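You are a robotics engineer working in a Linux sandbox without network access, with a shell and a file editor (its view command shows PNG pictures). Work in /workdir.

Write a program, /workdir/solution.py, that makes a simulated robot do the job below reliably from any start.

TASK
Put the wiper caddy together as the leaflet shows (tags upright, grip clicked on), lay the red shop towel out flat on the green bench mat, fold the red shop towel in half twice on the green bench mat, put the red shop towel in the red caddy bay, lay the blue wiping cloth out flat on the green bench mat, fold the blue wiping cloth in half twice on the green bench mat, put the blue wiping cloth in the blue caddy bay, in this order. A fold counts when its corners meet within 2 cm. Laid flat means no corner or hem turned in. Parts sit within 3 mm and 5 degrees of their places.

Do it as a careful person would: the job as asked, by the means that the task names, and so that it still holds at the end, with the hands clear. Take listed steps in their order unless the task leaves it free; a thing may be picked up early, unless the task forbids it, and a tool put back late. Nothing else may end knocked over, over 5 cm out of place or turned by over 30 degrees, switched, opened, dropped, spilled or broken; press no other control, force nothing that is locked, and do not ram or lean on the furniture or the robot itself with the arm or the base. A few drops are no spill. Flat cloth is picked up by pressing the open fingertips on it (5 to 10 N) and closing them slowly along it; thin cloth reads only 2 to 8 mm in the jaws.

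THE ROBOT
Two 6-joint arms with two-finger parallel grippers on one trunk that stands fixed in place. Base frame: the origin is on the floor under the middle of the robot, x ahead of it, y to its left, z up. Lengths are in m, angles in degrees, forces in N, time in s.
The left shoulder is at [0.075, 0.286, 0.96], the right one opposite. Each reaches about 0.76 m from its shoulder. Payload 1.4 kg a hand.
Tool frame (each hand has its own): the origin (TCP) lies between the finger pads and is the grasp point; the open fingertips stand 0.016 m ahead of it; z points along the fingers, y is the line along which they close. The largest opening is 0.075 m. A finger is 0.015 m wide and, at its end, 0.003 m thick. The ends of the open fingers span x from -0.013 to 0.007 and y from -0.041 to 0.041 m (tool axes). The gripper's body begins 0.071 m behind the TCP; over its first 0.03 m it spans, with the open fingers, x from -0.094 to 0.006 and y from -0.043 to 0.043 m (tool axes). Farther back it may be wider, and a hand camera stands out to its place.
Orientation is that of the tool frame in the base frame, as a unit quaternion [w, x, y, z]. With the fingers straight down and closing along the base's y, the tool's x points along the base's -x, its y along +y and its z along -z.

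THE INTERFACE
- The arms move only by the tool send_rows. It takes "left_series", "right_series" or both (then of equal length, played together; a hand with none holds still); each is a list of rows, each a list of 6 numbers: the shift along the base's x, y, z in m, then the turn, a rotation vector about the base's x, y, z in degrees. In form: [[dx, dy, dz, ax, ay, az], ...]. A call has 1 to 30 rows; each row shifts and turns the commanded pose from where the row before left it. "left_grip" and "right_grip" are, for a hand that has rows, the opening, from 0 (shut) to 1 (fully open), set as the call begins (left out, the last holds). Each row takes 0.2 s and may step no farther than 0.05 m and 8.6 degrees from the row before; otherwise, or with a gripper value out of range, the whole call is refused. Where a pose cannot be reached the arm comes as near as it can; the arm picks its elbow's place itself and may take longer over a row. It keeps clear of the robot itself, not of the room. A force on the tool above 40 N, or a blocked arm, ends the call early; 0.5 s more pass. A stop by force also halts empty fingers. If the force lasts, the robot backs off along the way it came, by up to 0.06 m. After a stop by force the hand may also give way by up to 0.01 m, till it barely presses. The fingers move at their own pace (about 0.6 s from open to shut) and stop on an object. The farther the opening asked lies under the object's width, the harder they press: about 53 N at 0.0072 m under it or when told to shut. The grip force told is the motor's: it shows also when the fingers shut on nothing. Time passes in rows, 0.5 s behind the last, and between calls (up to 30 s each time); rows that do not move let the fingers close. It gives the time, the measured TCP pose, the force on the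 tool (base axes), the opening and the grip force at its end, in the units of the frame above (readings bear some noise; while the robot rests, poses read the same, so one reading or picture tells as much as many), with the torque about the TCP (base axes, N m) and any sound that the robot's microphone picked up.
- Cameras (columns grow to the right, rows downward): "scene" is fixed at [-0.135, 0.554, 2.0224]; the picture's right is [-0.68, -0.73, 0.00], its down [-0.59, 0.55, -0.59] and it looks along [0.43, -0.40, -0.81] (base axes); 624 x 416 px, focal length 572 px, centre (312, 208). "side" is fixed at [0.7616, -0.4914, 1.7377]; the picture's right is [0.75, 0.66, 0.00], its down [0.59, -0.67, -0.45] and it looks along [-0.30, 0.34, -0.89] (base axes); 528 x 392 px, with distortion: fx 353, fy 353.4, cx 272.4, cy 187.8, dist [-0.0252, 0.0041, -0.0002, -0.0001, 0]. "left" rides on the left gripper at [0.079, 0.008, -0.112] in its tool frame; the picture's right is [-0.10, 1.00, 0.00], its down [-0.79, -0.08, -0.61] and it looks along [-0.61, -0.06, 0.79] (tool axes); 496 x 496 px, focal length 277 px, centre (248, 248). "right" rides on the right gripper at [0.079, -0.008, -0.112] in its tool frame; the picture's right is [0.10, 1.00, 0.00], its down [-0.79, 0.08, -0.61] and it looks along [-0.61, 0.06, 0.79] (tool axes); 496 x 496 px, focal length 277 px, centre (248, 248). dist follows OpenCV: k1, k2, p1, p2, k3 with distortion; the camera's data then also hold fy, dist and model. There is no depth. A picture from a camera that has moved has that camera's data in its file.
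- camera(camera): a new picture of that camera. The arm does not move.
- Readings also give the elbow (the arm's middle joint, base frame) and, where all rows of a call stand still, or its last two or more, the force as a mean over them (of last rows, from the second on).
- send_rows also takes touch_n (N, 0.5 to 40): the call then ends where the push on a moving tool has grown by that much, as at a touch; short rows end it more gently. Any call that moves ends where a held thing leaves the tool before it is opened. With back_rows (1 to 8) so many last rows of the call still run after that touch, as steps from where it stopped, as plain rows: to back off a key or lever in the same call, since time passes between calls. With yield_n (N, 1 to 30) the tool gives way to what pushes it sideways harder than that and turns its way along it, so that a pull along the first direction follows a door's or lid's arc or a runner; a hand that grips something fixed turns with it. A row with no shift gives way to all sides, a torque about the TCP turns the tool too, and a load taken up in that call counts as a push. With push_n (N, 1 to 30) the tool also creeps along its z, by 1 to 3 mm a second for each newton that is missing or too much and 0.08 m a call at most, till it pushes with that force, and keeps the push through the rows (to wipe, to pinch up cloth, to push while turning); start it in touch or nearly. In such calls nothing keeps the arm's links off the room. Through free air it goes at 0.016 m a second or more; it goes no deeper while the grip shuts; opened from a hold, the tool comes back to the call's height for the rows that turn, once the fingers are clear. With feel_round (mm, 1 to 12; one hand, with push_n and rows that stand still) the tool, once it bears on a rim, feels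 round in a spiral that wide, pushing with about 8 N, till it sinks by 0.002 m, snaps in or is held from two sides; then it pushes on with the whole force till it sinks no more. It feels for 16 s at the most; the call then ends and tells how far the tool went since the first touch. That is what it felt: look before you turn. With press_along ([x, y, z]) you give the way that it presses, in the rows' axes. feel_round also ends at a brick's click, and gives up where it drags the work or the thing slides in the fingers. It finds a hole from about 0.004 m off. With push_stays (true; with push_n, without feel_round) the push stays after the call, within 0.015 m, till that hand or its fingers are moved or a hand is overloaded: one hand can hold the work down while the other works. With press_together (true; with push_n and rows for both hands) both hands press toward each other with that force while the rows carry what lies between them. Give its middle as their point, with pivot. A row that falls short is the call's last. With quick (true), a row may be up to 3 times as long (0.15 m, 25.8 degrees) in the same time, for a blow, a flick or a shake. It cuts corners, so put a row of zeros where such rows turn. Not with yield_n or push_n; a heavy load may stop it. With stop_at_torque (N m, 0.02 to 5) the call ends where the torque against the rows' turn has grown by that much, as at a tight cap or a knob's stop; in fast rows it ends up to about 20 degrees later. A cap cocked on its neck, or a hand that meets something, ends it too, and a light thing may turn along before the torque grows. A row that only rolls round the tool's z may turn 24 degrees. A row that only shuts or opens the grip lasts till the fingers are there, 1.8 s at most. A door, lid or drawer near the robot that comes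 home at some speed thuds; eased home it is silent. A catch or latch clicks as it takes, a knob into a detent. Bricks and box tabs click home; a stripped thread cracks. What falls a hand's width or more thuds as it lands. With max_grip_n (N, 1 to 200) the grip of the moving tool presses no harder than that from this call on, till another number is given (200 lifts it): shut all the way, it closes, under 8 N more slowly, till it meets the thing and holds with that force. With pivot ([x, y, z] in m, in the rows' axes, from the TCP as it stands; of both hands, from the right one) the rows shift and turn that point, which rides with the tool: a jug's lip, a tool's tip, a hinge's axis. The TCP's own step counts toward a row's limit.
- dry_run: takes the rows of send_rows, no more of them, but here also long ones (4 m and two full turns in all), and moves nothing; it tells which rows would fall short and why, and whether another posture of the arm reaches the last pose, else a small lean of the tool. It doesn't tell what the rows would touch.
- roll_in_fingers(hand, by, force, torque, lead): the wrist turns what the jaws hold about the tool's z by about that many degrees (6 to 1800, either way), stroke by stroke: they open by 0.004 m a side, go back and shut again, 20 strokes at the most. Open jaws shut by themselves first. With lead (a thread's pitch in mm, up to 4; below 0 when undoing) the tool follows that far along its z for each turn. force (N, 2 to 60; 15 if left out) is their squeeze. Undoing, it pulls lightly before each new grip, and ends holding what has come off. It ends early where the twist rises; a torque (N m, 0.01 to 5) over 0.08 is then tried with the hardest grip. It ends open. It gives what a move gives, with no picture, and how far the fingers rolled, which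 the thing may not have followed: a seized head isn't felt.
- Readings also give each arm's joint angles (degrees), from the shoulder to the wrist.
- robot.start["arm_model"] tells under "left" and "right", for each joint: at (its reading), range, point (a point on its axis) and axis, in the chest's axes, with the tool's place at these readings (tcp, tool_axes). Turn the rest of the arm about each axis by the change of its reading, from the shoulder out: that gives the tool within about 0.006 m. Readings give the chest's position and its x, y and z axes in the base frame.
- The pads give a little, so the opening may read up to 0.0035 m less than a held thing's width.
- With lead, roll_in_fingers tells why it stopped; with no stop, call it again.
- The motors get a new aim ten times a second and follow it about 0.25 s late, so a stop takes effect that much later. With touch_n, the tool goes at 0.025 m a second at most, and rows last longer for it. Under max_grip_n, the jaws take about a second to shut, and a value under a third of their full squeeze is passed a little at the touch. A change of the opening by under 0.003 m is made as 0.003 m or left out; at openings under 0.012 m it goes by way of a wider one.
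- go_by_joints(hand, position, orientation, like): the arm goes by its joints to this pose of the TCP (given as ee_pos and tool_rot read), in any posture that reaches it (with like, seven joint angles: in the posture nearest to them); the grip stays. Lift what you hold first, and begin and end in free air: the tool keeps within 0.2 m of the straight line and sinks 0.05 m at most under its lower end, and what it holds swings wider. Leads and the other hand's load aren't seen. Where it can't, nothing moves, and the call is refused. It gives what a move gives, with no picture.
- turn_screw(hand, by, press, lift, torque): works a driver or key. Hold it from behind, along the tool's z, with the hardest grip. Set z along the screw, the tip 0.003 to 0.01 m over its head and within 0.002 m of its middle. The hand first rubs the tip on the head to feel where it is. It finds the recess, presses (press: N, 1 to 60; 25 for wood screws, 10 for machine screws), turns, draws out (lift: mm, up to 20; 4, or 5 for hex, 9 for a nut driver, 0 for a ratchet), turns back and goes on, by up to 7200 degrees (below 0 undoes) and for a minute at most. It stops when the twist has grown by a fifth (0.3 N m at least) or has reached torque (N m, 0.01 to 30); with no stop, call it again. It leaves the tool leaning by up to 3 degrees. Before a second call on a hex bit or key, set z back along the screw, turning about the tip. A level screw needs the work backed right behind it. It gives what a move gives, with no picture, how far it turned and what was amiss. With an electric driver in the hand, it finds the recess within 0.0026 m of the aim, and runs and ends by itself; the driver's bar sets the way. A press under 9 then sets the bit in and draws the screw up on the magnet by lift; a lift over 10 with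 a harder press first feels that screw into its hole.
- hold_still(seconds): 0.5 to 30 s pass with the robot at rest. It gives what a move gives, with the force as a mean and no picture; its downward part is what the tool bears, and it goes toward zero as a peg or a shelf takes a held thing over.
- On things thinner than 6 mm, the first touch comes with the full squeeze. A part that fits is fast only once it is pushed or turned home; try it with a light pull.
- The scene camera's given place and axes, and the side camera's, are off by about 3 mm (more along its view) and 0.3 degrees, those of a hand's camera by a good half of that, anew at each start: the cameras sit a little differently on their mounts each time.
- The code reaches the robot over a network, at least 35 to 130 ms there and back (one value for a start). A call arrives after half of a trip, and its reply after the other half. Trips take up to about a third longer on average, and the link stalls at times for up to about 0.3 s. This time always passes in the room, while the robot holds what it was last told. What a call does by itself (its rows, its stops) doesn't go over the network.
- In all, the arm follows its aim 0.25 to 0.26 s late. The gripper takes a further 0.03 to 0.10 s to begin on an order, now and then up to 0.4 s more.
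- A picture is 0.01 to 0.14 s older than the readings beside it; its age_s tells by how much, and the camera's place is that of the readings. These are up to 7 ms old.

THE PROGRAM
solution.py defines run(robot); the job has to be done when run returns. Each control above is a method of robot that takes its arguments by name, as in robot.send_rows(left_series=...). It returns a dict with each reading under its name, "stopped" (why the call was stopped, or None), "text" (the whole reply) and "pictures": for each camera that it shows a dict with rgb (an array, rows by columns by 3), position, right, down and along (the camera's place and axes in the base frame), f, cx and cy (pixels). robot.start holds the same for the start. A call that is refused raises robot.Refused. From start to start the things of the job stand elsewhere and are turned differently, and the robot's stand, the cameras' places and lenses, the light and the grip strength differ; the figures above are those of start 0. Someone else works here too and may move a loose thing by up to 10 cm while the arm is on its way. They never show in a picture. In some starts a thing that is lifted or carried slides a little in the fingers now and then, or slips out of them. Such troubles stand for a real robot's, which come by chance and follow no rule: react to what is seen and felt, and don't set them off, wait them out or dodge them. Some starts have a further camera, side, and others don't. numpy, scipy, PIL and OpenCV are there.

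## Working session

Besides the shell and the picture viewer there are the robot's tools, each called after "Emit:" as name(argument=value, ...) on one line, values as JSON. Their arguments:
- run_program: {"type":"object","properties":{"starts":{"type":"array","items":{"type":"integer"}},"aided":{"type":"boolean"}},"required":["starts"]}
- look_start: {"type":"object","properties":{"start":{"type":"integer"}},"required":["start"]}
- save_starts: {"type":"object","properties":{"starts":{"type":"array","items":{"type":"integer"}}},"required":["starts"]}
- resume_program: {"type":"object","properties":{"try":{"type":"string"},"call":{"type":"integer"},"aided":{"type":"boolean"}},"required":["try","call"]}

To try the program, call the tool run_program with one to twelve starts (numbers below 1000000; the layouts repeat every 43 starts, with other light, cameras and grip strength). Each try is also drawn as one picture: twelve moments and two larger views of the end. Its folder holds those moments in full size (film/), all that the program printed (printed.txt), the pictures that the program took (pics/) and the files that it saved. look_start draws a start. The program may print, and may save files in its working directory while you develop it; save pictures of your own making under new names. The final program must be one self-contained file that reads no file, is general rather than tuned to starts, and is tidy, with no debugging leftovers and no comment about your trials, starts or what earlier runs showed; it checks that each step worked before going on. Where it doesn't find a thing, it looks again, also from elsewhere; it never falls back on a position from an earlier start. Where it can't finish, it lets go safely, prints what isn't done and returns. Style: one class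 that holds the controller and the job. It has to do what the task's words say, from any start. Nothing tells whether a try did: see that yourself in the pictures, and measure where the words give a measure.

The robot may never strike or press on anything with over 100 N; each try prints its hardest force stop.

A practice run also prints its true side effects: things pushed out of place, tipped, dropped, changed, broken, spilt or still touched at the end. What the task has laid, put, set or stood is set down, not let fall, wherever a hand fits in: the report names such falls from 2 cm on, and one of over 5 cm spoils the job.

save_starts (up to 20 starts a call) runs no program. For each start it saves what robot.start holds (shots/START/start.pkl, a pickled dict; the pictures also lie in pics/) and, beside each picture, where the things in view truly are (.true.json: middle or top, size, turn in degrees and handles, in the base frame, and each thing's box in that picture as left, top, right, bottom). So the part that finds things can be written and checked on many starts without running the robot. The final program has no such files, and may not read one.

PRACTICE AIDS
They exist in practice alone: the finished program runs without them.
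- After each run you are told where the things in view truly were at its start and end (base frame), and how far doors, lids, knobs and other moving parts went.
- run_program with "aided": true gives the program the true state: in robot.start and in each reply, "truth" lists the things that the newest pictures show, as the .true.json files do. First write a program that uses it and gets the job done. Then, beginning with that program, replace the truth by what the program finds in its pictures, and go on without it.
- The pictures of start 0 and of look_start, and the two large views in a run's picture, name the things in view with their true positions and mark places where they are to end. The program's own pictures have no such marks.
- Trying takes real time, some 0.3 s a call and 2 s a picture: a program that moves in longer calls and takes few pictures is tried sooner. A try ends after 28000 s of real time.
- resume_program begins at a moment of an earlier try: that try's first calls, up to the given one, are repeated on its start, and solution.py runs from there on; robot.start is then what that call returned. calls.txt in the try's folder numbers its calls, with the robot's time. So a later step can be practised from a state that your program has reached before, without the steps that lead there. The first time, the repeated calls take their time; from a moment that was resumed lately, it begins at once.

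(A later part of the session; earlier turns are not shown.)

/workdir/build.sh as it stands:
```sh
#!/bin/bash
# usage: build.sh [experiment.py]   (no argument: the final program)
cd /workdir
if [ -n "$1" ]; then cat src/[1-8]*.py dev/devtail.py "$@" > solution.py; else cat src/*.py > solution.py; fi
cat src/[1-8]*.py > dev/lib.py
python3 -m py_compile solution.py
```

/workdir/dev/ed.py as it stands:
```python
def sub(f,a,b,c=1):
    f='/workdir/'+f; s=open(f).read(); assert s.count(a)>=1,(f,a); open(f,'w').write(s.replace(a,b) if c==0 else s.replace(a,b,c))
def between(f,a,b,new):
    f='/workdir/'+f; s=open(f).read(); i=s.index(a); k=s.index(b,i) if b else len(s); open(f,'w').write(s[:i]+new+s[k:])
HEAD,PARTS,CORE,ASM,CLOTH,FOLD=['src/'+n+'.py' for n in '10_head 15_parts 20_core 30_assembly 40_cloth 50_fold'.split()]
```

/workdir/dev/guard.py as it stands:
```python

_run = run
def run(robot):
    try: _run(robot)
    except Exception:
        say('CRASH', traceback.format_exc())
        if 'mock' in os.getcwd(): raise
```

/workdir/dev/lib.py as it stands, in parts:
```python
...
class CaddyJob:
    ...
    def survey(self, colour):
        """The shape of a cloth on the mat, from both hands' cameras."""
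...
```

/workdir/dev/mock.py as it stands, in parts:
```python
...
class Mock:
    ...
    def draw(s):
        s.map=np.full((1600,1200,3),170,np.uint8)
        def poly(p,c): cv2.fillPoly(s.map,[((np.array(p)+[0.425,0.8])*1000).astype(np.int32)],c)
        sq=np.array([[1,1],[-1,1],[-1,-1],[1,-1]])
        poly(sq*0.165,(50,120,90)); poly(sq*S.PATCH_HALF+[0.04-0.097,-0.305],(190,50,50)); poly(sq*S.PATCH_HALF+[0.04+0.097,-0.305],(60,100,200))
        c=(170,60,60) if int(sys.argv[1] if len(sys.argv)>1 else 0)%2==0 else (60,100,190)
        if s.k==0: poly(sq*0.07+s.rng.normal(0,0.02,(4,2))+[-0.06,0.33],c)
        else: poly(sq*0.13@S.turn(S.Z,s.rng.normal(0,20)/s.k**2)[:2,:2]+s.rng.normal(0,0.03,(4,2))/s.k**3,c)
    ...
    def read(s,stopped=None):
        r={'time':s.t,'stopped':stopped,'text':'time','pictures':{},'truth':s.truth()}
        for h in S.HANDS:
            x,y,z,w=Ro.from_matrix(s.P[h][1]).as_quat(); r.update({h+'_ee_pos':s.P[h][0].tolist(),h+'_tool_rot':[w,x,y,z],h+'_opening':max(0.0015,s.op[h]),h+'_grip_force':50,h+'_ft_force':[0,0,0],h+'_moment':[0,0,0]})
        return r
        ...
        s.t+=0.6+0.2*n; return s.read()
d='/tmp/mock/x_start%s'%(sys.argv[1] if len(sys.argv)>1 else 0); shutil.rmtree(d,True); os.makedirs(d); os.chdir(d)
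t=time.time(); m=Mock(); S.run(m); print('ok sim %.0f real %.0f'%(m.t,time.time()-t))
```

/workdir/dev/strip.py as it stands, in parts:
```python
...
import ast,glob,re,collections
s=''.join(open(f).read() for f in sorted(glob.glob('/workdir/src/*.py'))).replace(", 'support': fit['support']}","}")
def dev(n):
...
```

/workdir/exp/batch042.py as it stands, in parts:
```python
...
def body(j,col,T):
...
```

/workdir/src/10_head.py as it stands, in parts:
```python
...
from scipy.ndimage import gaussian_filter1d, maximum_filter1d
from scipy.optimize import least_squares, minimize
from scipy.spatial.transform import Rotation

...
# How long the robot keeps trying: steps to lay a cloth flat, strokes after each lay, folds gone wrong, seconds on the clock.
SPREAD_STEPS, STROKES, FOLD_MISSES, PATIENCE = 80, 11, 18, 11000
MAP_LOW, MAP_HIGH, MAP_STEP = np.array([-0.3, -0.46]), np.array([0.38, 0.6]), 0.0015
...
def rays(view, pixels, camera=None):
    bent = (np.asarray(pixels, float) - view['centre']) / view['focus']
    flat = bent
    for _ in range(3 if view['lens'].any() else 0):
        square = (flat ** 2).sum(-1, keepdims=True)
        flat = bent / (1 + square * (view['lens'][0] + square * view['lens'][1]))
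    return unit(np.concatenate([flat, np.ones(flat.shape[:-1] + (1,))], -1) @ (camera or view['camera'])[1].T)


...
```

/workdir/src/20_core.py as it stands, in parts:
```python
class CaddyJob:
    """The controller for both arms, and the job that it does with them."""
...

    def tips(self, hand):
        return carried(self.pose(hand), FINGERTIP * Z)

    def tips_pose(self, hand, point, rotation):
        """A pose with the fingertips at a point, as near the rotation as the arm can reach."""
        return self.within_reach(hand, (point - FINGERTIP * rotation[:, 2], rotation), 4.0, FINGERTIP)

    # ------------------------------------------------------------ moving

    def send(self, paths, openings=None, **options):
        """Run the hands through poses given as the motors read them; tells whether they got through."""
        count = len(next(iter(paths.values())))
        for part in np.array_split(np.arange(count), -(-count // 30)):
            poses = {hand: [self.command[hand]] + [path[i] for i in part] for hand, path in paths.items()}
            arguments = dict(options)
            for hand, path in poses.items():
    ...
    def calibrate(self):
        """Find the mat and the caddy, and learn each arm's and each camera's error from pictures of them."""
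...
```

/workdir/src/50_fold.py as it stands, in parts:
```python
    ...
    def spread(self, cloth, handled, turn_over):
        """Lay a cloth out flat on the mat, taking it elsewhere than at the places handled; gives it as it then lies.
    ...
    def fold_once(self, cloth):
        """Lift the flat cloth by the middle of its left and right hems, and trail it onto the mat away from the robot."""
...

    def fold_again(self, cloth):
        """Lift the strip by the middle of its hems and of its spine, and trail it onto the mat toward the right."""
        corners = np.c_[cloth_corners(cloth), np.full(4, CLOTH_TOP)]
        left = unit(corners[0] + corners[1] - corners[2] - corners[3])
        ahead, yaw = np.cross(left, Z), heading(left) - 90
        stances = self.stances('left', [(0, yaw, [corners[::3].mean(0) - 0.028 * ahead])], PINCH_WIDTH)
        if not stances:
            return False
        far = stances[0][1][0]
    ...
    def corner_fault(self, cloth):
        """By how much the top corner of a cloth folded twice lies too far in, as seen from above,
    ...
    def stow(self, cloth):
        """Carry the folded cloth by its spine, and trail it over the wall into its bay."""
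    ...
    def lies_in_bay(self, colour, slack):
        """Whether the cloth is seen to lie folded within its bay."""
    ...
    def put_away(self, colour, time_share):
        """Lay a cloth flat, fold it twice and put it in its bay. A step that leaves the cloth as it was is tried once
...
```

```bash
cd /workdir; n=$(grep -n "def spread" solution.py | cut -d: -f1); sed -n "$n,+75p" solution.py; echo ......; n=$(grep -n "def corner_fault" solution.py | cut -d: -f1); sed -n "$n,\$p" solution.py
```

```text
    def spread(self, cloth, handled, turn_over):
        """Lay a cloth out flat on the mat, taking it elsewhere than at the places handled; gives it as it then lies.
        A corner that outlasts the combing may be curled up, above all a near one: then the cloth is turned over,
        which doubles the held hem until the next lay. Small waves that outlast the strokes are put up with."""
        colour, due, done, last_way = cloth['colour'], [], [], 0
        for step in range(SPREAD_STEPS):
            if lies_flat(cloth, min(0.0007 * len(done), 0.004) + 0.004 * (step / 30) ** 2):
                return cloth
            if self.time_used() > 1:
                break
            if abs(cloth['middle']).max() > MAT_HALF:
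                handled, due, done = self.draw_out(cloth), [], []
            elif not self.smooth(cloth, due, done):
                blunt = hem_faults(cloth)[1]
                if len(done) > 2 and blunt.max() > CURLED:
                    turn_over = self.random.random() < (0.3, 0.85, 0.85, 0.3)[blunt.argmax()]
                grips, way = self.plan_lay(cloth, handled)
                way *= -1 if turn_over else 1
                earlier = handled if way == last_way and not done else []
                handled = earlier + self.lay_out(cloth, grips, way) if grips else self.draw_out(cloth)
                due = [-way, way] if grips and not turn_over else []
                done, turn_over, last_way = [], False, way
            cloth = self.survey(colour) or self.fetch_back(colour)
        raise RuntimeError(f'the {colour} cloth does not come to lie flat')

    # ------------------------------------------------------------ folding and stowing

    def fold_once(self, cloth):
        """Lift the flat cloth by the middle of its left and right hems, and trail it onto the mat away from the robot."""
        tips = hem_faults(cloth)[0] - [0.0015, 0]
        ends = {'left': tips[:2].mean(0), 'right': tips[2:].mean(0)}
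        inward = {hand: unit(ends[OTHER[hand]] - ends[hand]) for hand in HANDS}
        paths = self.best_stance({hand: self.stances(hand, [(0, heading(inward[hand]), [ends[hand] + 0.017 * inward[hand]])], WIDE_PINCH)
                                  for hand in HANDS})[0]
        grips = paths and {hand: path[0] for hand, path in paths.items()}
        if not (grips and self.hover(grips, WIDE_PINCH)):
            return False
        if self.nip(grips):
            self.unpinch(grips, WIDE_PINCH)
            return False
        self.move({hand: shifted(pose, 0.03 * Z) for hand, pose in grips.items()}, speed=0.1, openings=dict.fromkeys(HANDS, 0.0))
        if not self.holds_cloth(HANDS):
            self.unpinch(grips, WIDE_PINCH)
            return False
        width = length(self.tips('left') - self.tips('right'))
        hanging, spine = (CLOTH_SIDE - WIDE_PINCH) / 2, np.clip(0.455 - self.bench[0][0], -0.02, 0.12)
        trail = dict.fromkeys(HANDS, 0)

        def step(along, height, tilt=0, stretch=0.012):
            return {hand: shifted(self.over_cloth(hand, (spine + along, 0.015 + SIDE[hand] * (width + stretch) / 2), height,
                                                  -90 * SIDE[hand], 11 + 7 * SIDE[hand], tilt * X), trail[hand]) for hand in HANDS}

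        self.follow([{hand: shifted(self.aim(hand), 0.11 * Z) for hand in HANDS}, step(-hanging - 0.045, hanging + 0.02)], speed=0.12)
        trail = {hand: self.trail(hand) * [1, 0, 1] for hand in HANDS}
        self.follow([step(-hanging - 0.04, hanging + 0.006), step(0.01 - hanging, hanging - 0.015),
                     step(-0.03, 0.03, 35), step(0, 0.006, 35)], speed=0.1)
        held = self.holds_cloth(HANDS)
        self.follow([step(0, 0.009, 35, 0)], openings=dict.fromkeys(HANDS, 0.016), rest=1)
        self.follow([step(0.02, 0.025, 35, 0), step(0.02, 0.1, 18, 0)], speed=0.1)
        return held

    def take_hems(self, colour, hem, ahead):
        """Pinch both hems of the strip with the right hand; gives the place, or None if that failed. Fingertips move
        only the layer that they stand on. So they push the upper hem back, raise a ridge in the lower one,
        draw the upper hem over that ridge again, and pinch the two together."""
        def at(inside, height=0.0):
            return self.over_cloth('right', hem + inside * ahead, height, heading(ahead), 20)

        def place():
            return (self.pose('right')[0] - at(0)[0]) @ np.c_[ahead, Z]

        def touch(inside, width):
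            self.move({'right': [at(place()[0], 0.02), at(inside - 0.006, 0.02), at(inside, 0.012)]}, speed=0.1, openings={'right': width})
            trail = self.trail('right')
            self.press({'right': at(inside)}, 2.5)
            return trail
......
    def corner_fault(self, cloth):
        """By how much the top corner of a cloth folded twice lies too far in, as seen from above,
        or stands too high, as seen from low over its spine."""
        inset = top_corner_inset(self.look('left'), cloth)
        corners = np.c_[cloth_corners(cloth), np.zeros(4)]
        self.move({'right': [self.over_cloth('right', corners[2:].mean(0) - SCOOP_ASIDE * X, height, 0, 6, -55 * Y) for height in (0.1, 0.03)],
                   'left': [self.park_pose('left')] * 2}, rest=1)
        view, heights = self.picture('right'), np.arange(0, 0.045, 0.0005)
        above = corners[1] + np.arange(-0.005, 0.025, 0.002)[:, None, None] * unit(corners[0] - corners[1]) + heights[:, None] * Z
        height = (sample(view[cloth['colour']], project(view, above)) * heights).max()
        self.shift(['right'], 0.07 * Z)
        return max(inset - CORNER_INSET, height - CORNER_HEIGHT)

    def scoop(self, cloth):
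        """Slide a finger of the right hand under the spine of the folded cloth and grip all its layers."""
        corners = np.c_[cloth_corners(cloth), np.full(4, MAT_TOP)]
        left = unit(corners[0] + corners[1] - corners[2] - corners[3])
        spine = corners[2:].mean(0) - SCOOP_ASIDE * np.cross(left, Z)

        def blade(inside, height, tilt, opening=0.05):
            rotation = tipped(-tilt * left) @ hand_rotation(heading(left) - 90)
            return spine + inside * left + height * Z + rotation @ [0, opening / 2 + 0.003, -FINGERTIP - 0.002], rotation

        tilt = next((tilt for tilt in range(66, 44, -3) if self.room('right', blade(-0.007, 0, tilt)) > 2
                     and self.gap_to_things('right', blade(-0.007, 0, tilt), 0.05) > 0.004), None)
        if tilt is None:
            return False
        self.park('left')
        self.move({'right': [blade(-0.007, 0.09, tilt), blade(-0.007, 0.008, tilt)]}, openings={'right': 0.05}, max_grip_n=200)
        trail = self.trail('right')
        self.move({'right': shifted(blade(-0.007, -0.003, tilt), trail)}, speed=0.03)
        off = self.pose('right')[0] - blade(-0.007, 0, tilt)[0]
        trail[2] += off[2]
        self.move({'right': [shifted(blade(inside, height, tilt), trail) for inside, height in ((-0.004, 0.0015), (SCOOP_DEPTH, 0.003))]}, speed=0.06)
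        self.move({'right': shifted(blade(SCOOP_DEPTH, 0.014, tilt - 8), trail)}, speed=0.06)
        self.move({'right': shifted(blade(SCOOP_DEPTH + 0.002, 0.026, tilt - 16, 0.0), trail)}, speed=0.05, openings={'right': 0.0}, rest=1)
        return self.holds_cloth(['right']) or self.put_down(['right'])

    def stow(self, cloth):
        """Carry the folded cloth by its spine, and trail it over the wall into its bay."""
        def step(y, height, tilt):
            point = carried(self.caddy, [BAY_X[cloth['colour']] - SCOOP_ASIDE - 0.005, y, 0])
            return {'right': self.over_cloth('right', point, height, heading(self.caddy[1][:, 0]), 6, -tilt * self.caddy[1][:, 1])}

        if not self.scoop(cloth):
            return False
        self.empty_bays = [bay for bay in self.empty_bays if bay != cloth['colour']]
        held = self.follow([step(0.28, 0.07, 40), step(0.19, 0.13, 35), step(0.11, 0.14, 35)], speed=0.12)
        held = held and self.follow([step(0.06, 0.115, 40), step(0.01, 0.075, 40)], speed=0.08)
        held = held and self.follow([step(-0.023, 0.04, 36), step(-0.05, 0.022, 28)], speed=0.06) and self.holds_cloth(['right'])
        self.set_fingers({'right': 0.017})
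        self.move({'right': [shifted(self.aim('right'), rise * Z - 0.012 * self.caddy[1][:, 1]) for rise in (0.022, 0.14)]}, speed=0.1)
        return held

    def lies_in_bay(self, colour, slack):
        """Whether the cloth is seen to lie folded within its bay."""
        floor = bay_floor(self.caddy, colour)
        self.move({'right': self.view_pose('right', floor[0], 0.36, heading(floor[1][:, 0]), 0)}, openings={'right': 0.0})
        view = self.look('right')
        tag = covered(view, [box_corners(self.seat_of(colour + ' tag'), PART_SIZE[colour + ' tag'])])
        cloth = cloth_shape(colour, [{**view, colour: view[colour] > tag}])
        if cloth is None:
            return False
        outline = carried(inverse(floor), np.c_[cloth['outline'], np.zeros(len(cloth['outline']))])[:, :2]
        return (np.all(abs(outline) < [0.097, 0.103 + min(slack, 0.003)]) and np.ptp(outline[:, 0]) < 0.175 and 0.0175 < cloth['area'] < 0.028
                and top_corner_inset(view, cloth) < CORNER_INSET + 0.0035 + 2 * slack)

    def fetch_back(self, colour):
        """Take a cloth out of its bay and onto the mat; gives it as it then lies."""
        for attempt in range(3):
            middle = bay_floor(self.caddy, colour)[0][:2] + 0.015 * attempt * Y[:2]
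            for _, poses, _ in self.stances('right', [(0, yaw, [middle]) for yaw in range(-180, 180, 15)], 0.05)[:1]:
                self.trail_over_mat('right', poses[0], middle)
            cloth = self.survey(colour)
            if cloth:
                return cloth
        raise RuntimeError(f'the {colour} cloth is not to be found')

    def put_away(self, colour, time_share):
        """Lay a cloth flat, fold it twice and put it in its bay. A step that leaves the cloth as it was is tried once
        more; where one comes out wrong, the cloth is laid flat again, other side up if a corner curls. The margin
        that the checks keep is given up as the misses mount, or as the job's time nears this share."""
        cloth, spine, curled, folds, again, misses = self.whole_cloth(colour, []), [], False, 0, True, 0
        while misses < FOLD_MISSES:
            slack = 0.012 * max((misses / FOLD_MISSES) ** 3, min(self.time_used() / time_share, 0.92) ** 10)
            if folds == 0:
                cloth = self.spread(cloth or self.fetch_back(colour), spine, curled)
                curled = hem_faults(cloth)[1][1:3].max() > BLUNT / 2 or misses % 3 == 2
            done = (self.fold_once, self.fold_again, self.stow)[folds](cloth)
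            if done and folds == 2 and self.lies_in_bay(colour, slack):
                return
            cloth = self.survey(colour)
            good = done and folds < 2 and cloth and lies_folded(cloth, folds + 1, slack)
            if done and folds == 1 and cloth and lies_folded(cloth, 2, slack + 0.006):
                fault = self.corner_fault(cloth)
                good, curled = good and fault < slack, fault > 0 or misses % 3 == 2
            if good:
                folds, again = folds + 1, True
            elif again and folds and cloth and lies_folded(cloth, folds, slack + 0.001):
                again = False
            else:
                spine = 2 * list(cloth_corners(cloth)[::3]) if cloth else []
                folds, misses = 0, misses + 1
        raise RuntimeError(f'the {colour} cloth does not come to lie folded in its bay')

    # ------------------------------------------------------------ the job

    def time_used(self):
        return (time.time() - self.began) / PATIENCE

    def withdraw(self):
        """Set down whatever the hands still hold, and take them clear of the work."""
        for hand in HANDS:
            if self.reading[hand + '_grip_force'] > 3 and self.opening(hand) > 0.001:
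                self.fly({hand: self.reach_down(hand, [0, 0.08 * SIDE[hand], 0.1])}, CARRY_HEIGHT)
                self.shift([hand], -0.08 * Z, speed=0.05)
                self.let_go([hand], self.opening(hand) + 0.02)
        self.fly({hand: self.park_pose(hand) for hand in HANDS})

    def work(self):
        """Do the steps of the job in their order, and tell which of them are left undone."""
        steps = [('find the mat and the caddy', self.calibrate, ())]
        steps += [(f'fit the {name}', self.assemble, (name,)) for name in PART_SIZE]
        steps += [(f'lay flat, fold and stow the {colour} cloth', self.put_away, (colour, time_share))
                  for colour, time_share in (('red', 0.8), ('blue', 1.0))]
        for number, (_, step, arguments) in enumerate(steps):
            try:
                step(*arguments)
            except Exception as trouble:
                print(f'Stopped: {trouble}. Not done:', '; '.join(words for words, _, _ in steps[number:]))
                break
        else:
            print('The caddy is put together and both cloths lie folded in their bays.')
        self.withdraw()


def run(robot):
    cv2.setNumThreads(1)
    CaddyJob(robot).work()
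```

```bash
cd /workdir; cat > /tmp/e.py <<'E'
from ed import *
sub(HEAD,"from scipy.optimize import least_squares, minimize\n","")
between(CORE,"    def tips_pose(","    # ------------------------------------------------------------ moving","")
s=open('/workdir/'+FOLD).read(); i=s.index("for attempt in range(3):",s.index("def fold_again")); 
assert i<s.index("def corner_fault")
open('/workdir/'+FOLD,'w').write(s[:i]+s[i:].replace("for attempt in","for _ in",1))
sub(HEAD,"80, 11, 18, 11000","80, 11, 18, 7500")
E
cd dev; PYTHONPATH=.:$PYTHONPATH python3 /tmp/e.py; cd ..; python3 dev/strip.py
cat > /tmp/mk.py <<'E'
import sys,traceback
src=open('/workdir/dev/mock.py').read().split("d='/tmp/mock")[0]
exec(src)
cv2.setNumThreads(1)
which=sys.argv[2]; t=time.time()
m=Mock(); m.k=6; m.draw(); j=S.CaddyJob(m)
try: j.calibrate()
except Exception: traceback.print_exc()
print(which,'calibrated',round(time.time()-t),flush=True)
col='red'
def T(name,f):
    try: r=f(); print(name,'ok',str(r)[:60].replace('\n',' '),round(time.time()-t),flush=True); return r
    except RuntimeError as e: print(name,'RuntimeError',e,flush=True)
    except Exception: traceback.print_exc()
c=T('survey',lambda:j.survey(col))
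if which=='a':
    T('corner_fault',lambda:j.corner_fault(c)); T('stow',lambda:j.stow(c)); T('bay',lambda:j.lies_in_bay(col,0)); T('withdraw',j.withdraw)
if which=='b':
    T('fold_once',lambda:j.fold_once(c)); T('fold_again',lambda:j.fold_again(c))
if which=='c':
    m.k=1; m.draw(); c=j.survey(col); S.SPREAD_STEPS=3; T('spread',lambda:j.spread(c,[],True))
if which=='d':
    S.FOLD_MISSES=1; S.SPREAD_STEPS=2; T('put_away',lambda:j.put_away(col,0.8))
E
nproc; for w in a b c d; do (timeout 75 python3 /tmp/mk.py 0 $w > /tmp/mk_$w.txt 2>&1 &) ; done; for i in $(seq 76); do sleep 1; pgrep -f /tmp/mk.py >/dev/null || break; done; tail -n 25 /tmp/mk_?.txt
```

```text
unused globals []
unused attrs {'__init__'} unknown attrs set()
work unused set() unknown {'trouble'}
2184 lines; longest 150 ; over 135: 13
2
==> /tmp/mk_a.txt <==
    if not self.scoop(cloth):
           ~~~~~~~~~~^^^^^^^
  File "/workdir/solution.py", line 2060, in scoop
    corners = np.c_[cloth_corners(cloth), np.full(4, MAT_TOP)]
                    ~~~~~~~~~~~~~^^^^^^^
  File "/workdir/solution.py", line 499, in cloth_corners
    outline = cloth['outline']
              ~~~~~^^^^^^^^^^^
TypeError: 'NoneType' object is not subscriptable
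Traceback (most recent call last):
  File "/tmp/mk.py", line 12, in T
    try: r=f(); print(name,'ok',str(r)[:60].replace('\n',' '),round(time.time()-t),flush=True); return r
           ~^^
  File "/tmp/mk.py", line 17, in <lambda>
    T('corner_fault',lambda:j.corner_fault(c)); T('stow',lambda:j.stow(c)); T('bay',lambda:j.lies_in_bay(col,0)); T('withdraw',j.withdraw)
                                                                                           ~~~~~~~~~~~~~^^^^^^^
  File "/workdir/solution.py", line 2101, in lies_in_bay
    floor = bay_floor(self.caddy, colour)
  File "/workdir/solution.py", line 182, in bay_floor
    return compose(caddy, (np.array([BAY_X[colour], 0, PATCH_TOP]), np.eye(3)))
  File "/workdir/solution.py", line 140, in compose
    return outer[0] + outer[1] @ inner[0], outer[1] @ inner[1]
           ~~~~~^^^
TypeError: 'NoneType' object is not subscriptable
withdraw ok None 5

==> /tmp/mk_b.txt <==
           ~^^
  File "/tmp/mk.py", line 19, in <lambda>
    T('fold_once',lambda:j.fold_once(c)); T('fold_again',lambda:j.fold_again(c))
                         ~~~~~~~~~~~^^^
  File "/workdir/solution.py", line 1900, in fold_once
    tips = hem_faults(cloth)[0] - [0.0015, 0]
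           ~~~~~~~~~~^^^^^^^
  File "/workdir/solution.py", line 522, in hem_faults
    outline = cloth['outline']
              ~~~~~^^^^^^^^^^^
TypeError: 'NoneType' object is not subscriptable
Traceback (most recent call last):
  File "/tmp/mk.py", line 12, in T
    try: r=f(); print(name,'ok',str(r)[:60].replace('\n',' '),round(time.time()-t),flush=True); return r
           ~^^
  File "/tmp/mk.py", line 19, in <lambda>
    T('fold_once',lambda:j.fold_once(c)); T('fold_again',lambda:j.fold_again(c))
                                                                ~~~~~~~~~~~~^^^
  File "/workdir/solution.py", line 1996, in fold_again
    corners = np.c_[cloth_corners(cloth), np.full(4, CLOTH_TOP)]
                    ~~~~~~~~~~~~~^^^^^^^
  File "/workdir/solution.py", line 499, in cloth_corners
    outline = cloth['outline']
              ~~~~~^^^^^^^^^^^
TypeError: 'NoneType' object is not subscriptable

==> /tmp/mk_c.txt <==
Traceback (most recent call last):
  File "/tmp/mk.py", line 12, in T
    try: r=f(); print(name,'ok',str(r)[:60].replace('\n',' '),round(time.time()-t),flush=True); return r
           ~^^
  File "/tmp/mk.py", line 15, in <lambda>
    c=T('survey',lambda:j.survey(col))
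                        ~~~~~~~~^^^^^
  File "/workdir/solution.py", line 1541, in survey
    return self.whole_cloth(colour, views)
           ~~~~~~~~~~~~~~~~^^^^^^^^^^^^^^^
  File "/workdir/solution.py", line 1546, in whole_cloth
    places = [(-0.08, 0.33), (0.17, 0.33), (0.0, 0.0), self.caddy[0][:2], (0.05, 0.45), (0.2, 0.1)]
                                                       ~~~~~~~~~~^^^
TypeError: 'NoneType' object is not subscriptable
Traceback (most recent call last):
  File "/tmp/mk.py", line 21, in <module>
    m.k=1; m.draw(); c=j.survey(col); S.SPREAD_STEPS=3; T('spread',lambda:j.spread(c,[],True))
                       ~~~~~~~~^^^^^
  File "/workdir/solution.py", line 1541, in survey
    return self.whole_cloth(colour, views)
           ~~~~~~~~~~~~~~~~^^^^^^^^^^^^^^^
  File "/workdir/solution.py", line 1546, in whole_cloth
    places = [(-0.08, 0.33), (0.17, 0.33), (0.0, 0.0), self.caddy[0][:2], (0.05, 0.45), (0.2, 0.1)]
                                                       ~~~~~~~~~~^^^
TypeError: 'NoneType' object is not subscriptable

==> /tmp/mk_d.txt <==
           ~^^
  File "/tmp/mk.py", line 15, in <lambda>
    c=T('survey',lambda:j.survey(col))
                        ~~~~~~~~^^^^^
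  File "/workdir/solution.py", line 1541, in survey
    return self.whole_cloth(colour, views)
           ~~~~~~~~~~~~~~~~^^^^^^^^^^^^^^^
  File "/workdir/solution.py", line 1546, in whole_cloth
    places = [(-0.08, 0.33), (0.17, 0.33), (0.0, 0.0), self.caddy[0][:2], (0.05, 0.45), (0.2, 0.1)]
                                                       ~~~~~~~~~~^^^
TypeError: 'NoneType' object is not subscriptable
Traceback (most recent call last):
  File "/tmp/mk.py", line 12, in T
    try: r=f(); print(name,'ok',str(r)[:60].replace('\n',' '),round(time.time()-t),flush=True); return r
           ~^^
  File "/tmp/mk.py", line 23, in <lambda>
    S.FOLD_MISSES=1; S.SPREAD_STEPS=2; T('put_away',lambda:j.put_away(col,0.8))
                                                           ~~~~~~~~~~^^^^^^^^^
  File "/workdir/solution.py", line 2127, in put_away
    cloth, spine, curled, folds, again, misses = self.whole_cloth(colour, []), [], False, 0, True, 0
                                                 ~~~~~~~~~~~~~~~~^^^^^^^^^^^^
  File "/workdir/solution.py", line 1546, in whole_cloth
    places = [(-0.08, 0.33), (0.17, 0.33), (0.0, 0.0), self.caddy[0][:2], (0.05, 0.45), (0.2, 0.1)]
                                                       ~~~~~~~~~~^^^
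TypeError: 'NoneType' object is not subscriptable
```

```bash
cd /workdir; head -20 /tmp/mk_a.txt; n=$(grep -n "def calibrate" solution.py | cut -d: -f1); sed -n "$n,+32p" solution.py; grep -n "self.caddy =\|self.caddy,.* = " solution.py; n=$(grep -n "def assemble" solution.py | cut -d: -f1); sed -n "$n,+40p" solution.py; n=$(grep -n "def __init__" solution.py | cut -d: -f1); sed -n "$n,+30p" solution.py
```

```text
Traceback (most recent call last):
  File "/tmp/mk.py", line 7, in <module>
    try: j.calibrate()
         ~~~~~~~~~~~^^
  File "/workdir/solution.py", line 1120, in calibrate
    self.find_mat()
    ~~~~~~~~~~~~~^^
  File "/workdir/solution.py", line 1080, in find_mat
    raise RuntimeError('the green mat is not to be seen')
RuntimeError: the green mat is not to be seen
a calibrated 4
Traceback (most recent call last):
  File "/tmp/mk.py", line 12, in T
    try: r=f(); print(name,'ok',str(r)[:60].replace('\n',' '),round(time.time()-t),flush=True); return r
           ~^^
  File "/tmp/mk.py", line 15, in <lambda>
    c=T('survey',lambda:j.survey(col))
                        ~~~~~~~~^^^^^
  File "/workdir/solution.py", line 1541, in survey
    return self.whole_cloth(colour, views)


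    # ------------------------------------------------------------ finding and taking the parts

    def gap_to_things(self, hand, pose, opening, but=None):
        """The least distance from a hand to the caddy and the parts, and from all but its fingers to the bench."""
        centres, radii = (values[6:] for values in self.balls(hand, pose))
        jaws = jaw_points(pose, opening)
727:        self.caddy = self.leaflet = None
1007:        self.caddy = fit['caddy']
1097:            self.caddy = None
1100:                self.caddy = caddy
    def assemble(self, name):
        """Fetch a part and put it in its seat, setting it upright first if it has fallen."""
        views = self.find_part(name)
        for attempt in range(16):
            position, top = self.parts[name][0], self.parts[name][1][:, 2]
            if top[2] > 0.96:
                held, ready = self.take_part(name, views, attempt % 2 == 0), True
            elif length(position) < 0.09 and top[1] < -0.75:
                held, ready = self.hand_over(name), True
            else:
                held, ready = self.take_fallen('right', name), False
            if held and not ready:
                self.set_on_mat(name, held, PART_ROLLS[name][0])
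            elif held and self.put_in(name, held):
                return
            views = name in self.parts and self.inspect_part(name, self.parts.pop(name))
            if not views:
                self.overview = []
                views = self.find_part(name)
        raise RuntimeError(f'the {name} does not go into its place')

    # ------------------------------------------------------------ finding and pinching cloth

    def survey(self, colour):
        """The shape of a cloth on the mat, from both hands' cameras."""
        self.move({hand: self.within_reach(hand, (np.array([-0.13, 0.13 * SIDE[hand], 0.33]),
                                                  hand_rotation(-20 * SIDE[hand])), 4.0) for hand in HANDS},
                  openings=dict.fromkeys(HANDS, 0.0))
        views = [self.look(hand) for hand in HANDS]
        if views[1]['caddy moved']:
            self.find_caddy()
        return self.whole_cloth(colour, views)

    def whole_cloth(self, colour, views):
        """The cloth's shape, with further looks at whatever part of it the views miss; None if it is nowhere
        to be seen but on its bay's floor, which has its colour."""
        places = [(-0.08, 0.33), (0.17, 0.33), (0.0, 0.0), self.caddy[0][:2], (0.05, 0.45), (0.2, 0.1)]
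        alike = [box_corners(bay_floor(self.caddy, colour), np.r_[2 * PATCH_HALF, 0]),
                 box_corners(self.seat_of(colour + ' tag'), PART_SIZE[colour + ' tag'])]
        for place in places + [None]:
            cloth = cloth_shape(colour, [{**view, colour: view[colour] > covered(view, alike)} for view in views])
    def __init__(self, robot):
        self.robot = robot
        self.reading = robot.start
        self.began = time.time()
        self.bench = (BENCH_HEIGHT * Z, np.eye(3))
        self.caddy = self.leaflet = None
        self.parts = {}
        self.empty_bays = list(BAY_X)
        self.overview = []
        self.random = np.random.default_rng(0)
        self.command = {hand: self.read_pose(hand) for hand in HANDS}
        self.joints = {hand: arm_joints(hand, self.command[hand])[0] for hand in HANDS}
        self.play = {hand: np.zeros(6) for hand in HANDS}
        self.error = {hand: np.zeros(len(ERROR_SPREAD)) for hand in HANDS}
        self.doubt = {hand: np.diag(ERROR_SPREAD ** 2) for hand in HANDS}
        self.mount_shift = {hand: np.zeros(3) for hand in HANDS}
        self.mount = {hand: compose(inverse(self.read_pose(hand)), self.given_camera(robot.start['pictures'][hand]))
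                      for hand in HANDS}
        self.gains = dict.fromkeys(robot.start['pictures'])
        self.fixed = {name: None for name in robot.start['pictures'] if name not in HANDS}

    # ------------------------------------------------------------ where the hands are

    def read_pose(self, hand):
        """The tool's pose in the base frame as the motors tell it."""
        w, x, y, z = self.reading[hand + '_tool_rot']
        return np.array(self.reading[hand + '_ee_pos'], float), Rotation.from_quat([x, y, z, w]).as_matrix()

    def to_bench(self, hand, pose):
        """Where the tool truly is when the motors read this pose."""
        error = error_terms(hand, pose, self.play[hand]) @ self.error[hand]
```

```bash
cd /workdir; grep -n "^MAT_HALF\|MAT_HALF =" solution.py; grep -n "MAT_HALF" solution.py | head -3; n=$(grep -n "def find_mat" solution.py | cut -d: -f1); sed -n "$n,+52p" solution.py; diff bak/src_066/20_core.py src/20_core.py; grep -n "leaflet" solution.py; n=$(grep -n "def seat_of" solution.py | cut -d: -f1); sed -n "$n,+5p" solution.py
```

```text
50:MAT_HALF, MAT_TOP, MAT_COLOUR = 0.165, 0.002, np.array([0.65, 1.0, 0.8])
50:MAT_HALF, MAT_TOP, MAT_COLOUR = 0.165, 0.002, np.array([0.65, 1.0, 0.8])
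541:            and abs(tips).max() < MAT_HALF + 0.006 and abs(wrap(heading(tips[0] - tips[1]), 90)) < 12)
548:               missing.sum() / 2 - 0.012, dent - 0.006 - 0.0015 * folds, abs(cloth['outline']).max() - MAT_HALF - 0.005) < slack
    def find_mat(self):
        """Set the bench frame on the green mat."""
        views = [self.picture(name) for name in self.fixed]
        for attempt in range(4):
            mat, share = self.match_rectangles(views, [('green', 0.0, MAT_HALF)], (0.0, -0.9), (1.0, 0.9), range(-42, 43, 3))
            if share > 0.75:
                break
            hand = HANDS[attempt % 2]
            self.move({hand: self.reach_down(hand, [0.35, 0.1 * SIDE[hand] * (attempt // 2 * 2 + 1), 0.36])})
            views.append(self.picture(hand))
            self.park(hand)
        else:
            raise RuntimeError('the green mat is not to be seen')
        edges = [outline_points(view, view['green'], 2) for view in views]

        def place(x):
            return nudged(mat, np.array([x[0], x[1], 0, 0, 0, x[2]]))

        def misfit(x):
            return np.concatenate([rectangle_misfit(view, pixels, view['camera'], shifted(place(x), MAT_TOP * Z), MAT_HALF)
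                                   for view, pixels in zip(views, edges)])

        self.bench = compose(self.bench, place(robust_fit(misfit, np.diag([0.02, 0.02, 0.05]) ** 2, [8, 6, 4, 4])[0]))

    def find_caddy(self):
        """Find the caddy by the coloured floors of its bays; gives a view of it."""
        bays = [(colour, x, PATCH_HALF) for colour, x in BAY_X.items()]
        for target in ((0.02, -0.25, 0), (0.1, -0.36, 0), (0.0, -0.14, 0)):
            self.fly({'right': self.view_pose('right', target, 0.46, 0, 14)})
            self.caddy = None
            caddy, share = self.match_rectangles([self.look('right')], bays, (-0.35, -0.7), (0.45, 0.7), range(-180, 180, 4))
            if share > 0.6:
                self.caddy = caddy
                return self.look('right')
        raise RuntimeError('the caddy is not to be seen')

    def view_pose(self, hand, target, distance, yaw=None, slant=8.0):
        """A pose from which the hand's camera sees the target clear of the fingers, slant degrees off plumb."""
        target = np.asarray(target, float)
        yaw = self.bearing(hand, target) if yaw is None else yaw
        sight = turn(Y, -14) @ Z
        for lean in sorted(range(-45, 70, 3), key=abs):
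            rotation = turn(toward(self.bearing(hand, target) - 90), lean) @ hand_rotation(yaw, slant - 14)
            pose = target - rotation @ (distance * sight + self.mount[hand][0]), rotation
            joints, room = arm_joints(hand, self.to_motors(hand, pose, 1))
            if room > 0.05 and joints[2] > STEADY_ELBOW and length((pose[0] - self.shoulder(hand))[:2]) > NEAREST_REACH + 0.02:
                return pose
        return self.reach_down(hand, target + (distance - 0.1) * Z)

    def calibrate(self):
        """Find the mat and the caddy, and learn each arm's and each camera's error from pictures of them."""
        self.park(*HANDS)
        self.find_mat()
7a8
>         self.began = time.time()
117,120d117
< 
<     def tips_pose(self, hand, point, rotation):
<         """A pose with the fingertips at a point, as near the rotation as the arm can reach."""
<         return self.within_reach(hand, (point - FINGERTIP * rotation[:, 2], rotation), 4.0, FINGERTIP)
48:# The bench, the mat, the caddy and the leaflet.
709:def search_leaflet(views):
710:    """The pose of the leaflet, which leans back beyond the mat: the middle of its lower edge, with z up along it."""
727:        self.caddy = self.leaflet = None
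1141:        self.leaflet = search_leaflet(views)
1151:        boxes += [(self.leaflet, LEAFLET_SIZE)] + [(place, PART_SIZE[name]) for name, place in self.parts.items() if name != but]
1171:        beyond = carried(inverse(self.leaflet), places)
    def seat_of(self, name):
        """Where a part belongs."""
        position, yaw = PART_SEAT[name]
        return compose(self.caddy, (np.array(position), turn(Z, yaw)))

    def held_for(self, place, held):
```

```bash
cd /workdir; python3 - <<'E'
s=open('/tmp/mk.py').read()
s=s.replace("m=Mock(); m.k=6; m.draw(); j=S.CaddyJob(m)\ntry: j.calibrate()\nexcept Exception: traceback.print_exc()\n","m=Mock(); j=S.CaddyJob(m)\ntry: j.calibrate()\nexcept Exception: traceback.print_exc()\nm.k=6; m.draw()\n")
open('/tmp/mk.py','w').write(s)
E
for w in a b c d; do (timeout 90 python3 /tmp/mk.py 0 $w > /tmp/mk_$w.txt 2>&1 &) ; done; for i in $(seq 91); do sleep 1; pgrep -f "python3 /tmp/mk.py 0 [abcd]" >/dev/null || break; done; tail -n 14 /tmp/mk_?.txt
```

```text
==> /tmp/mk_a.txt <==
a calibrated 13
survey ok {'colour': 'red', 'mask': array([[0, 0, 0, ..., 0, 0, 0],    19
corner_fault ok -0.014 20
stow ok False 20
bay ok False 20
withdraw ok None 21

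==> /tmp/mk_b.txt <==
b calibrated 13
survey ok {'colour': 'red', 'mask': array([[0, 0, 0, ..., 0, 0, 0],    20
fold_once ok False 20
fold_again ok False 20

==> /tmp/mk_c.txt <==
c calibrated 13
survey ok {'colour': 'red', 'mask': array([[0, 0, 0, ..., 0, 0, 0],    20
spread RuntimeError the red cloth does not come to lie flat

==> /tmp/mk_d.txt <==
d calibrated 14
survey ok {'colour': 'red', 'mask': array([[0, 0, 0, ..., 0, 0, 0],    20
put_away RuntimeError the red cloth does not come to lie flat
```

```bash
cd /workdir; diff -r bak/src_066/30_assembly.py src/30_assembly.py; diff bak/src_066/40_cloth.py src/40_cloth.py; diff bak/src_066/10_head.py src/10_head.py;  n=$(grep -n "def take_hems" solution.py | cut -d: -f1); m=$(grep -n "def corner_fault" solution.py | cut -d: -f1); sed -n "$((n+14)),${m}p" solution.py; for f in draw_out lay_out; do python3 - <<E
import ast
s=open('solution.py').read()
for n in ast.walk(ast.parse(s)):
    if isinstance(n,ast.FunctionDef) and n.name=='$f':
        print('$f',[ast.unparse(r) for r in ast.walk(n) if isinstance(r,ast.Return)])
E
done; rm -rf bak/src_067; cp -r src bak/src_067; cp solution.py bak/solution_067.py
```

```text
157c157,158
<         """Set the right fingertips on a fallen part, and slide it toward the middle of the mat, or of the bay that it lies in."""
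---
>         """Set the right fingertips on a fallen part and slide it, past the caddy's walls, toward the middle
>         of the bay that it lies in, or else toward the open bench on its side of the caddy."""
159,171c160,177
<         within = carried(inverse(self.caddy), middle)
<         goal = carried(self.caddy, np.sign(within[0]) * 0.09 * X) if np.all(abs(within[:2]) < CADDY_HALF) else -0.03 * Y
<         way = turn(Z, self.random.uniform(-45, 45)) @ (goal - middle) * [1, 1, 0]
<         points = [middle + 0.008 * unit(way), middle + (0.008 + min(length(way), 0.06)) * unit(way)]
<         for lean, off in sorted(itertools.product(range(-20, 61, 10), range(-105, 106, 15)), key=lambda c: abs(c[0]) + abs(c[1]) / 4):
<             rotation = hand_rotation(self.bearing('right', middle) + off, lean)
<             path = [(point + PART_SIZE[name][1] / 2 * Z - FINGERTIP * rotation[:, 2], rotation) for point in points]
<             if all(self.room('right', pose) > 3 and self.gap_to_things('right', pose, 0, name) > 0.002 for pose in path):
<                 say('SLIDE', name, lean, off, way.round(3))
<                 self.fly({'right': shifted(path[0], 0.1 * Z)})
<                 self.stroke([{'right': path}], 0.0, 3.0)
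<                 self.parts[name] = shifted(self.parts[name], 0.7 * (points[1] - points[0]))
<                 return None
---
>         within, ahead = carried(inverse(self.caddy), middle), self.bearing('right', middle)
>         in_bay = np.all(abs(within[:2]) < CADDY_HALF)
>         goal = carried(self.caddy, np.sign(within[0]) * 0.09 * X if in_bay else (0.27 if within[1] > 0 else -0.19) * Y - 0.04 * X)
>         stances = sorted(itertools.product(range(-20, 71, 6), range(-105, 106, 21)), key=lambda c: abs(c[0]) + abs(c[1]) / 4)
>         for swerve in self.random.uniform(-25, 25) + np.array([0, 25, -25, 50, -50, 75, -75, 100, -100]):
>             way = turn(Z, swerve) @ (goal - middle) * [1, 1, 0]
>             points = [middle + 0.008 * unit(way), middle + (0.008 + min(length(way), 0.06)) * unit(way)]
>             if not in_bay and np.all(abs(carried(inverse(self.caddy), points[1])[:2]) < CADDY_HALF + 0.03):
>                 continue
>             for lean, off in stances:
>                 rotation = hand_rotation(ahead + off, lean, ahead)
>                 path = [(point + PART_SIZE[name][1] / 2 * Z - FINGERTIP * rotation[:, 2], rotation) for point in points]
>                 if all(self.room('right', pose) > 3 and self.gap_to_things('right', pose, 0, name) > 0.002 for pose in path):
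>                     say('SLIDE', name, lean, off, way.round(3))
>                     self.fly({'right': shifted(path[0], 0.1 * Z)})
>                     self.stroke([{'right': path}], 0.0, 3.0)
>                     self.parts[name] = shifted(self.parts[name], 0.7 * (points[1] - points[0]))
>                     return None
387c393
<         for attempt in range(12):
---
>         for attempt in range(16):
8a9
> import time
14d14
< from scipy.optimize import least_squares, minimize
79c79
< LONG_SIDES = {1: (0.011, 0.011, 0.011, 0.011), 2: (0.015, 0.0095, 0.008, 0.011)}
---
> LONG_SIDES = {1: (0.011, 0.011, 0.011, 0.011), 2: (0.015, 0.0095, 0.008, 0.003)}
82c82
< CORNER_INSET, CORNER_HEIGHT = 0.014, 0.018
---
> CORNER_INSET, CORNER_HEIGHT = 0.014, 0.0187
87c87,88
< SPREAD_STEPS, STROKES, FOLD_MISSES = 70, 11, 12
---
> # How long the robot keeps trying: steps to lay a cloth flat, strokes after each lay, folds gone wrong, seconds on the clock.
> SPREAD_STEPS, STROKES, FOLD_MISSES, PATIENCE = 80, 11, 18, 7500
            return trail

        def slide(goal, trail):
            way = np.sign(goal - place()[0])
            self.move({'right': shifted(self.pushing('right', at(goal), 2 * (0.6 * way * ahead - Z)), trail)}, speed=0.05)
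            for _ in range(2):
                if (goal - place()[0]) * way > 0.003:
                    self.shift(['right'], (goal - place()[0]) * ahead, speed=0.05)

        def nip(trail, height):
            inside = place()[0]
            self.move({'right': shifted(self.pushing('right', at(inside), -PINCH_FORCE * Z), trail)}, speed=0.05)
            self.set_fingers({'right': 0.0})
            self.move({'right': at(inside, height)}, speed=0.08, openings={'right': 0.0})
            return inside

        self.hover({'right': at(HEM_HOLD)}, WIDE_PINCH)
        lower, upper = hem_edges(self.picture('right'), colour, hem, ahead)
        overshoot = 0.0
        for _ in range(9):
            aim = (lower + HEM_HOLD if upper - lower > HEM_STEP else upper + 0.02) - overshoot
            trail = touch(aim, WIDE_PINCH)
            inside, rise = place()
            overshoot = (overshoot + inside - aim) / 2
            lower, upper = hem_edges(self.picture('right'), colour, hem + np.clip(rise, -0.003, 0.002) * Z, ahead)
            if lower > 0.025:
                break
            if upper - lower <= HEM_STEP and inside > upper + 0.008:
                slide(inside + HEM_STEP + 0.009 - max(upper - lower, 0.004), trail)
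            elif lower + 0.005 < inside < upper - 0.002:
                inside = nip(trail, 0.008)
                if not self.holds_cloth(['right']):
                    self.unpinch({'right': at(inside)}, WIDE_PINCH)
                    continue
                self.set_fingers({'right': 0.026})
                slide(lower + 0.012, touch(upper + 0.008, 0.026))
                inside = place()[0]
                self.move({'right': shifted(self.pose('right'), HEM_LIFT * Z)}, speed=0.05)
                self.set_fingers({'right': 0.0})
                self.move({'right': at(inside, 0.025)}, speed=0.08)
                view = self.picture('right')
                below = hem + (lower + 0.004) * ahead + np.linspace(-0.01, 0.01, 9)[:, None] * np.cross(Z, ahead)
                if self.opening('right') >= TWO_HEMS and sample(view[colour], project(view, below)).mean() < 0.3:
                    return hem + inside * ahead
                break
        self.put_down(['right'])
        return None

    def fold_again(self, cloth):
        """Lift the strip by the middle of its hems and of its spine, and trail it onto the mat toward the right."""
        corners = np.c_[cloth_corners(cloth), np.full(4, CLOTH_TOP)]
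        left = unit(corners[0] + corners[1] - corners[2] - corners[3])
        ahead, yaw = np.cross(left, Z), heading(left) - 90
        stances = self.stances('left', [(0, yaw, [corners[::3].mean(0) - 0.028 * ahead])], PINCH_WIDTH)
        if not stances:
            return False
        far = stances[0][1][0]
        self.park('left')
        hem = self.take_hems(cloth['colour'], corners[1:3].mean(0), ahead)
        if hem is None:
            return False
        turns = sorted(itertools.product(range(0, 61, 5), range(0, 46, 5), range(-30, 31, 15)),
                       key=lambda choice: np.hypot(choice[0], choice[1] - 20) + 0.7 * abs(choice[2]))
        aside = ((shifted(self.on_cloth(hem, tipped(-tilt * left) @ hand_rotation(yaw + skew, lean)), 0.005 * Z), gap)
                 for gap in (0.014, 0.01) for tilt, lean, skew in turns)
        aside = next((pose for pose, gap in aside if self.room('right', pose) > 2 and self.arm_gap({'right': pose, 'left': far}) > gap
                      and self.trunk_gap('right', pose) > 0.025 and self.gap_to_things('right', pose, 0) > 0.008), None)
        if aside is None:
            return self.put_down(['right'])
        self.move({'right': [shifted(self.aim('right'), -0.01 * Z), aside],
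                   'left': [shifted(far, 0.03 * ahead + 0.15 * left + 0.15 * Z), shifted(far, 0.015 * ahead + 0.05 * left + 0.03 * Z)]},
                  openings={'left': PINCH_WIDTH + 0.002})
        self.move({'left': shifted(far, 0.016 * Z)}, speed=0.1)
        for _ in range(3):
            self.press({'left': far}, PINCH_FORCE + 1)
            self.set_fingers({'left': 0.0})
            if self.holds_cloth(['left']):
                break
            self.move({'left': shifted(far, 0.02 * Z)}, speed=0.1)
            self.move({'left': shifted(far, 0.016 * Z)}, openings={'left': PINCH_WIDTH + 0.008}, rest=1)
        if not self.holds_cloth(HANDS):
            return self.put_down(HANDS)
        width, middle = length(self.tips('right') - self.tips('left')), (self.tips('right') + self.tips('left')) / 2
        hanging, end = (CLOTH_SIDE - PINCH_WIDTH) / 2, 0.02

        def step(along, height, tilt, stretch=0.003):
            return {'right': self.over_cloth('right', (middle[0] - (width + stretch) / 2, end - along), height, 0, 20, -tilt * Y),
                    'left': self.over_cloth('left', (middle[0] + (width + stretch) / 2, end - along), height, 0, 2, (45 - tilt) * Y)}

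        held = self.follow([step(end - middle[1], 0.03, 30), step(end - middle[1], 0.11, 30), step(-hanging - 0.085, hanging + 0.02, 30)],
                           speed=0.1, openings=dict.fromkeys(HANDS, 0.0))
        if not (held and self.follow([step(-hanging - 0.08, hanging + 0.006, 30), step(-hanging - 0.02, hanging - 0.02, 35),
                                      step(-0.05, 0.045, 50), step(-0.02, 0.022, 55), step(0, 0.008, 55)], speed=0.1)):
            return self.put_down(HANDS)
        held = self.holds_cloth(HANDS)
        self.follow([step(0, 0.011, 55, 0)], openings=dict.fromkeys(HANDS, 0.02), rest=1)
        self.follow([step(0.025, 0.025, 55, 0), step(0.025, 0.1, 40, 0)], speed=0.1)
        return held

    def corner_fault(self, cloth):
draw_out ["return self.trail_over_mat(hand, max(choices, key=lambda choice: choice[0])[1][0], cloth['middle'])"]
lay_out ['return [np.array([0.11 * way, 0.12 * side]) for side in (1, -1)]', 'return [pose[0][:2] for pose in grips.values()]', 'return {hand: shifted(self.over_cloth(hand, landing - back * ahead + SIDE[hand] * width / 2 * Y, height, yaws[hand], leans[hand], tilt * ahead), trail[hand]) for hand in HANDS}', 'return [pose[0][:2] for pose in grips.values()]']
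```

```bash
cd /workdir; python3 - <<E
import ast
s=open('solution.py').read()
for n in ast.walk(ast.parse(s)):
    if isinstance(n,ast.FunctionDef) and n.name in('trail_over_mat',):
        print([ast.unparse(r) for r in ast.walk(n) if isinstance(r,ast.Return)], ast.unparse(n.body[-1]))
E
grep -n "time\.time\|process_time" dev/devtail.py dev/guard.py build.sh | head; ls runs | tail -3; f=$(ls -d runs/066* | head -1); tail -4 $f/printed.txt | cut -c1-200; head -3 $f/calls.txt | cut -c1-200; sed -n 1,20p solution.py
```

```text
['return [self.tips(hand)[:2]]'] return [self.tips(hand)[:2]]
dev/devtail.py:14:        self.t0 = time.time(); os.makedirs('st', exist_ok=True)
dev/devtail.py:17:        pickle.dump(self.state(), open('st/%04d.pkl' % self.robot.n, 'wb')); say('### MARK', name, 'call', self.robot.n, 'real %.0f' % (time.time() - self.t0), 'sim', self.reading.get('time'))
dev/devtail.py:21:        t = time.time(); goal = {h: p[-1] for h, p in paths.items()}; ok = super().send(paths, openings, **options); r = self.reading
dev/devtail.py:23:        say(self.robot.n, who, '%dr %.0fs t=%.0f' % (len(next(iter(paths.values()))), time.time() - t, r['time']), *['| %s %s e%s F%s op %.1f/%.0f' % (h[0], (self.pose(h)[0] * 1000).round(1).tolist(), ((self.read_pose(h)[0] - goal[h][0]) * 1000).round(1).tolist(), r[h + '_ft_force'], r[h + '_opening'] * 1000, r[h + '_grip_force']) for h in paths], options or '', '' if ok else 'STOP %s' % r['stopped'])
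066_start416
066_start417
066_start418
1 2.5 s send_rows
2 2.6 s camera
3 2.8 s camera
"""Assemble the wiper caddy, then spread, fold and stow the two cloths.

Places are in metres in the bench frame: its origin is on the bench top under
the middle of the green mat, x runs away from the robot, y to its left, z up.
A pose is a pair (position, rotation matrix).
"""
import itertools
import re
import time
from functools import partial

import cv2
import numpy as np
from scipy.ndimage import gaussian_filter1d, maximum_filter1d
from scipy.spatial.transform import Rotation

HANDS = ('left', 'right')
SIDE = {'left': 1, 'right': -1}
OTHER = {'left': 'right', 'right': 'left'}
X, Y, Z = np.eye(3)
```

```bash
cd /workdir; for d in runs/066_start416 runs/066_start417 runs/066_start418; do ls $d | head -20 | tr '\n' ' '; echo; grep -h "### MARK" $d/*.txt | tail -2; done; grep -n "^SPREAD_STEPS" solution.py
```

```text
calls.txt cloths.pkl dev.txt film film.png im log.pkl pics plans.pkl printed.txt solution.py st views.pkl 
### MARK seen call 825 real 3811 sim 1376.3
### MARK seen call 839 real 3873 sim 1399.6
calls.txt cloths.pkl dev.txt film film.png im log.pkl pics plans.pkl printed.txt solution.py st views.pkl 
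### MARK seen call 574 real 2809 sim 988.9
### MARK seen call 616 real 3029 sim 1049.8
calls.txt cloths.pkl dev.txt film film.png im log.pkl pics plans.pkl printed.txt solution.py st views.pkl 
### MARK seen call 784 real 3747 sim 1359.3
### MARK seen call 797 real 3837 sim 1389.2
88:SPREAD_STEPS, STROKES, FOLD_MISSES, PATIENCE = 80, 11, 18, 7500
```

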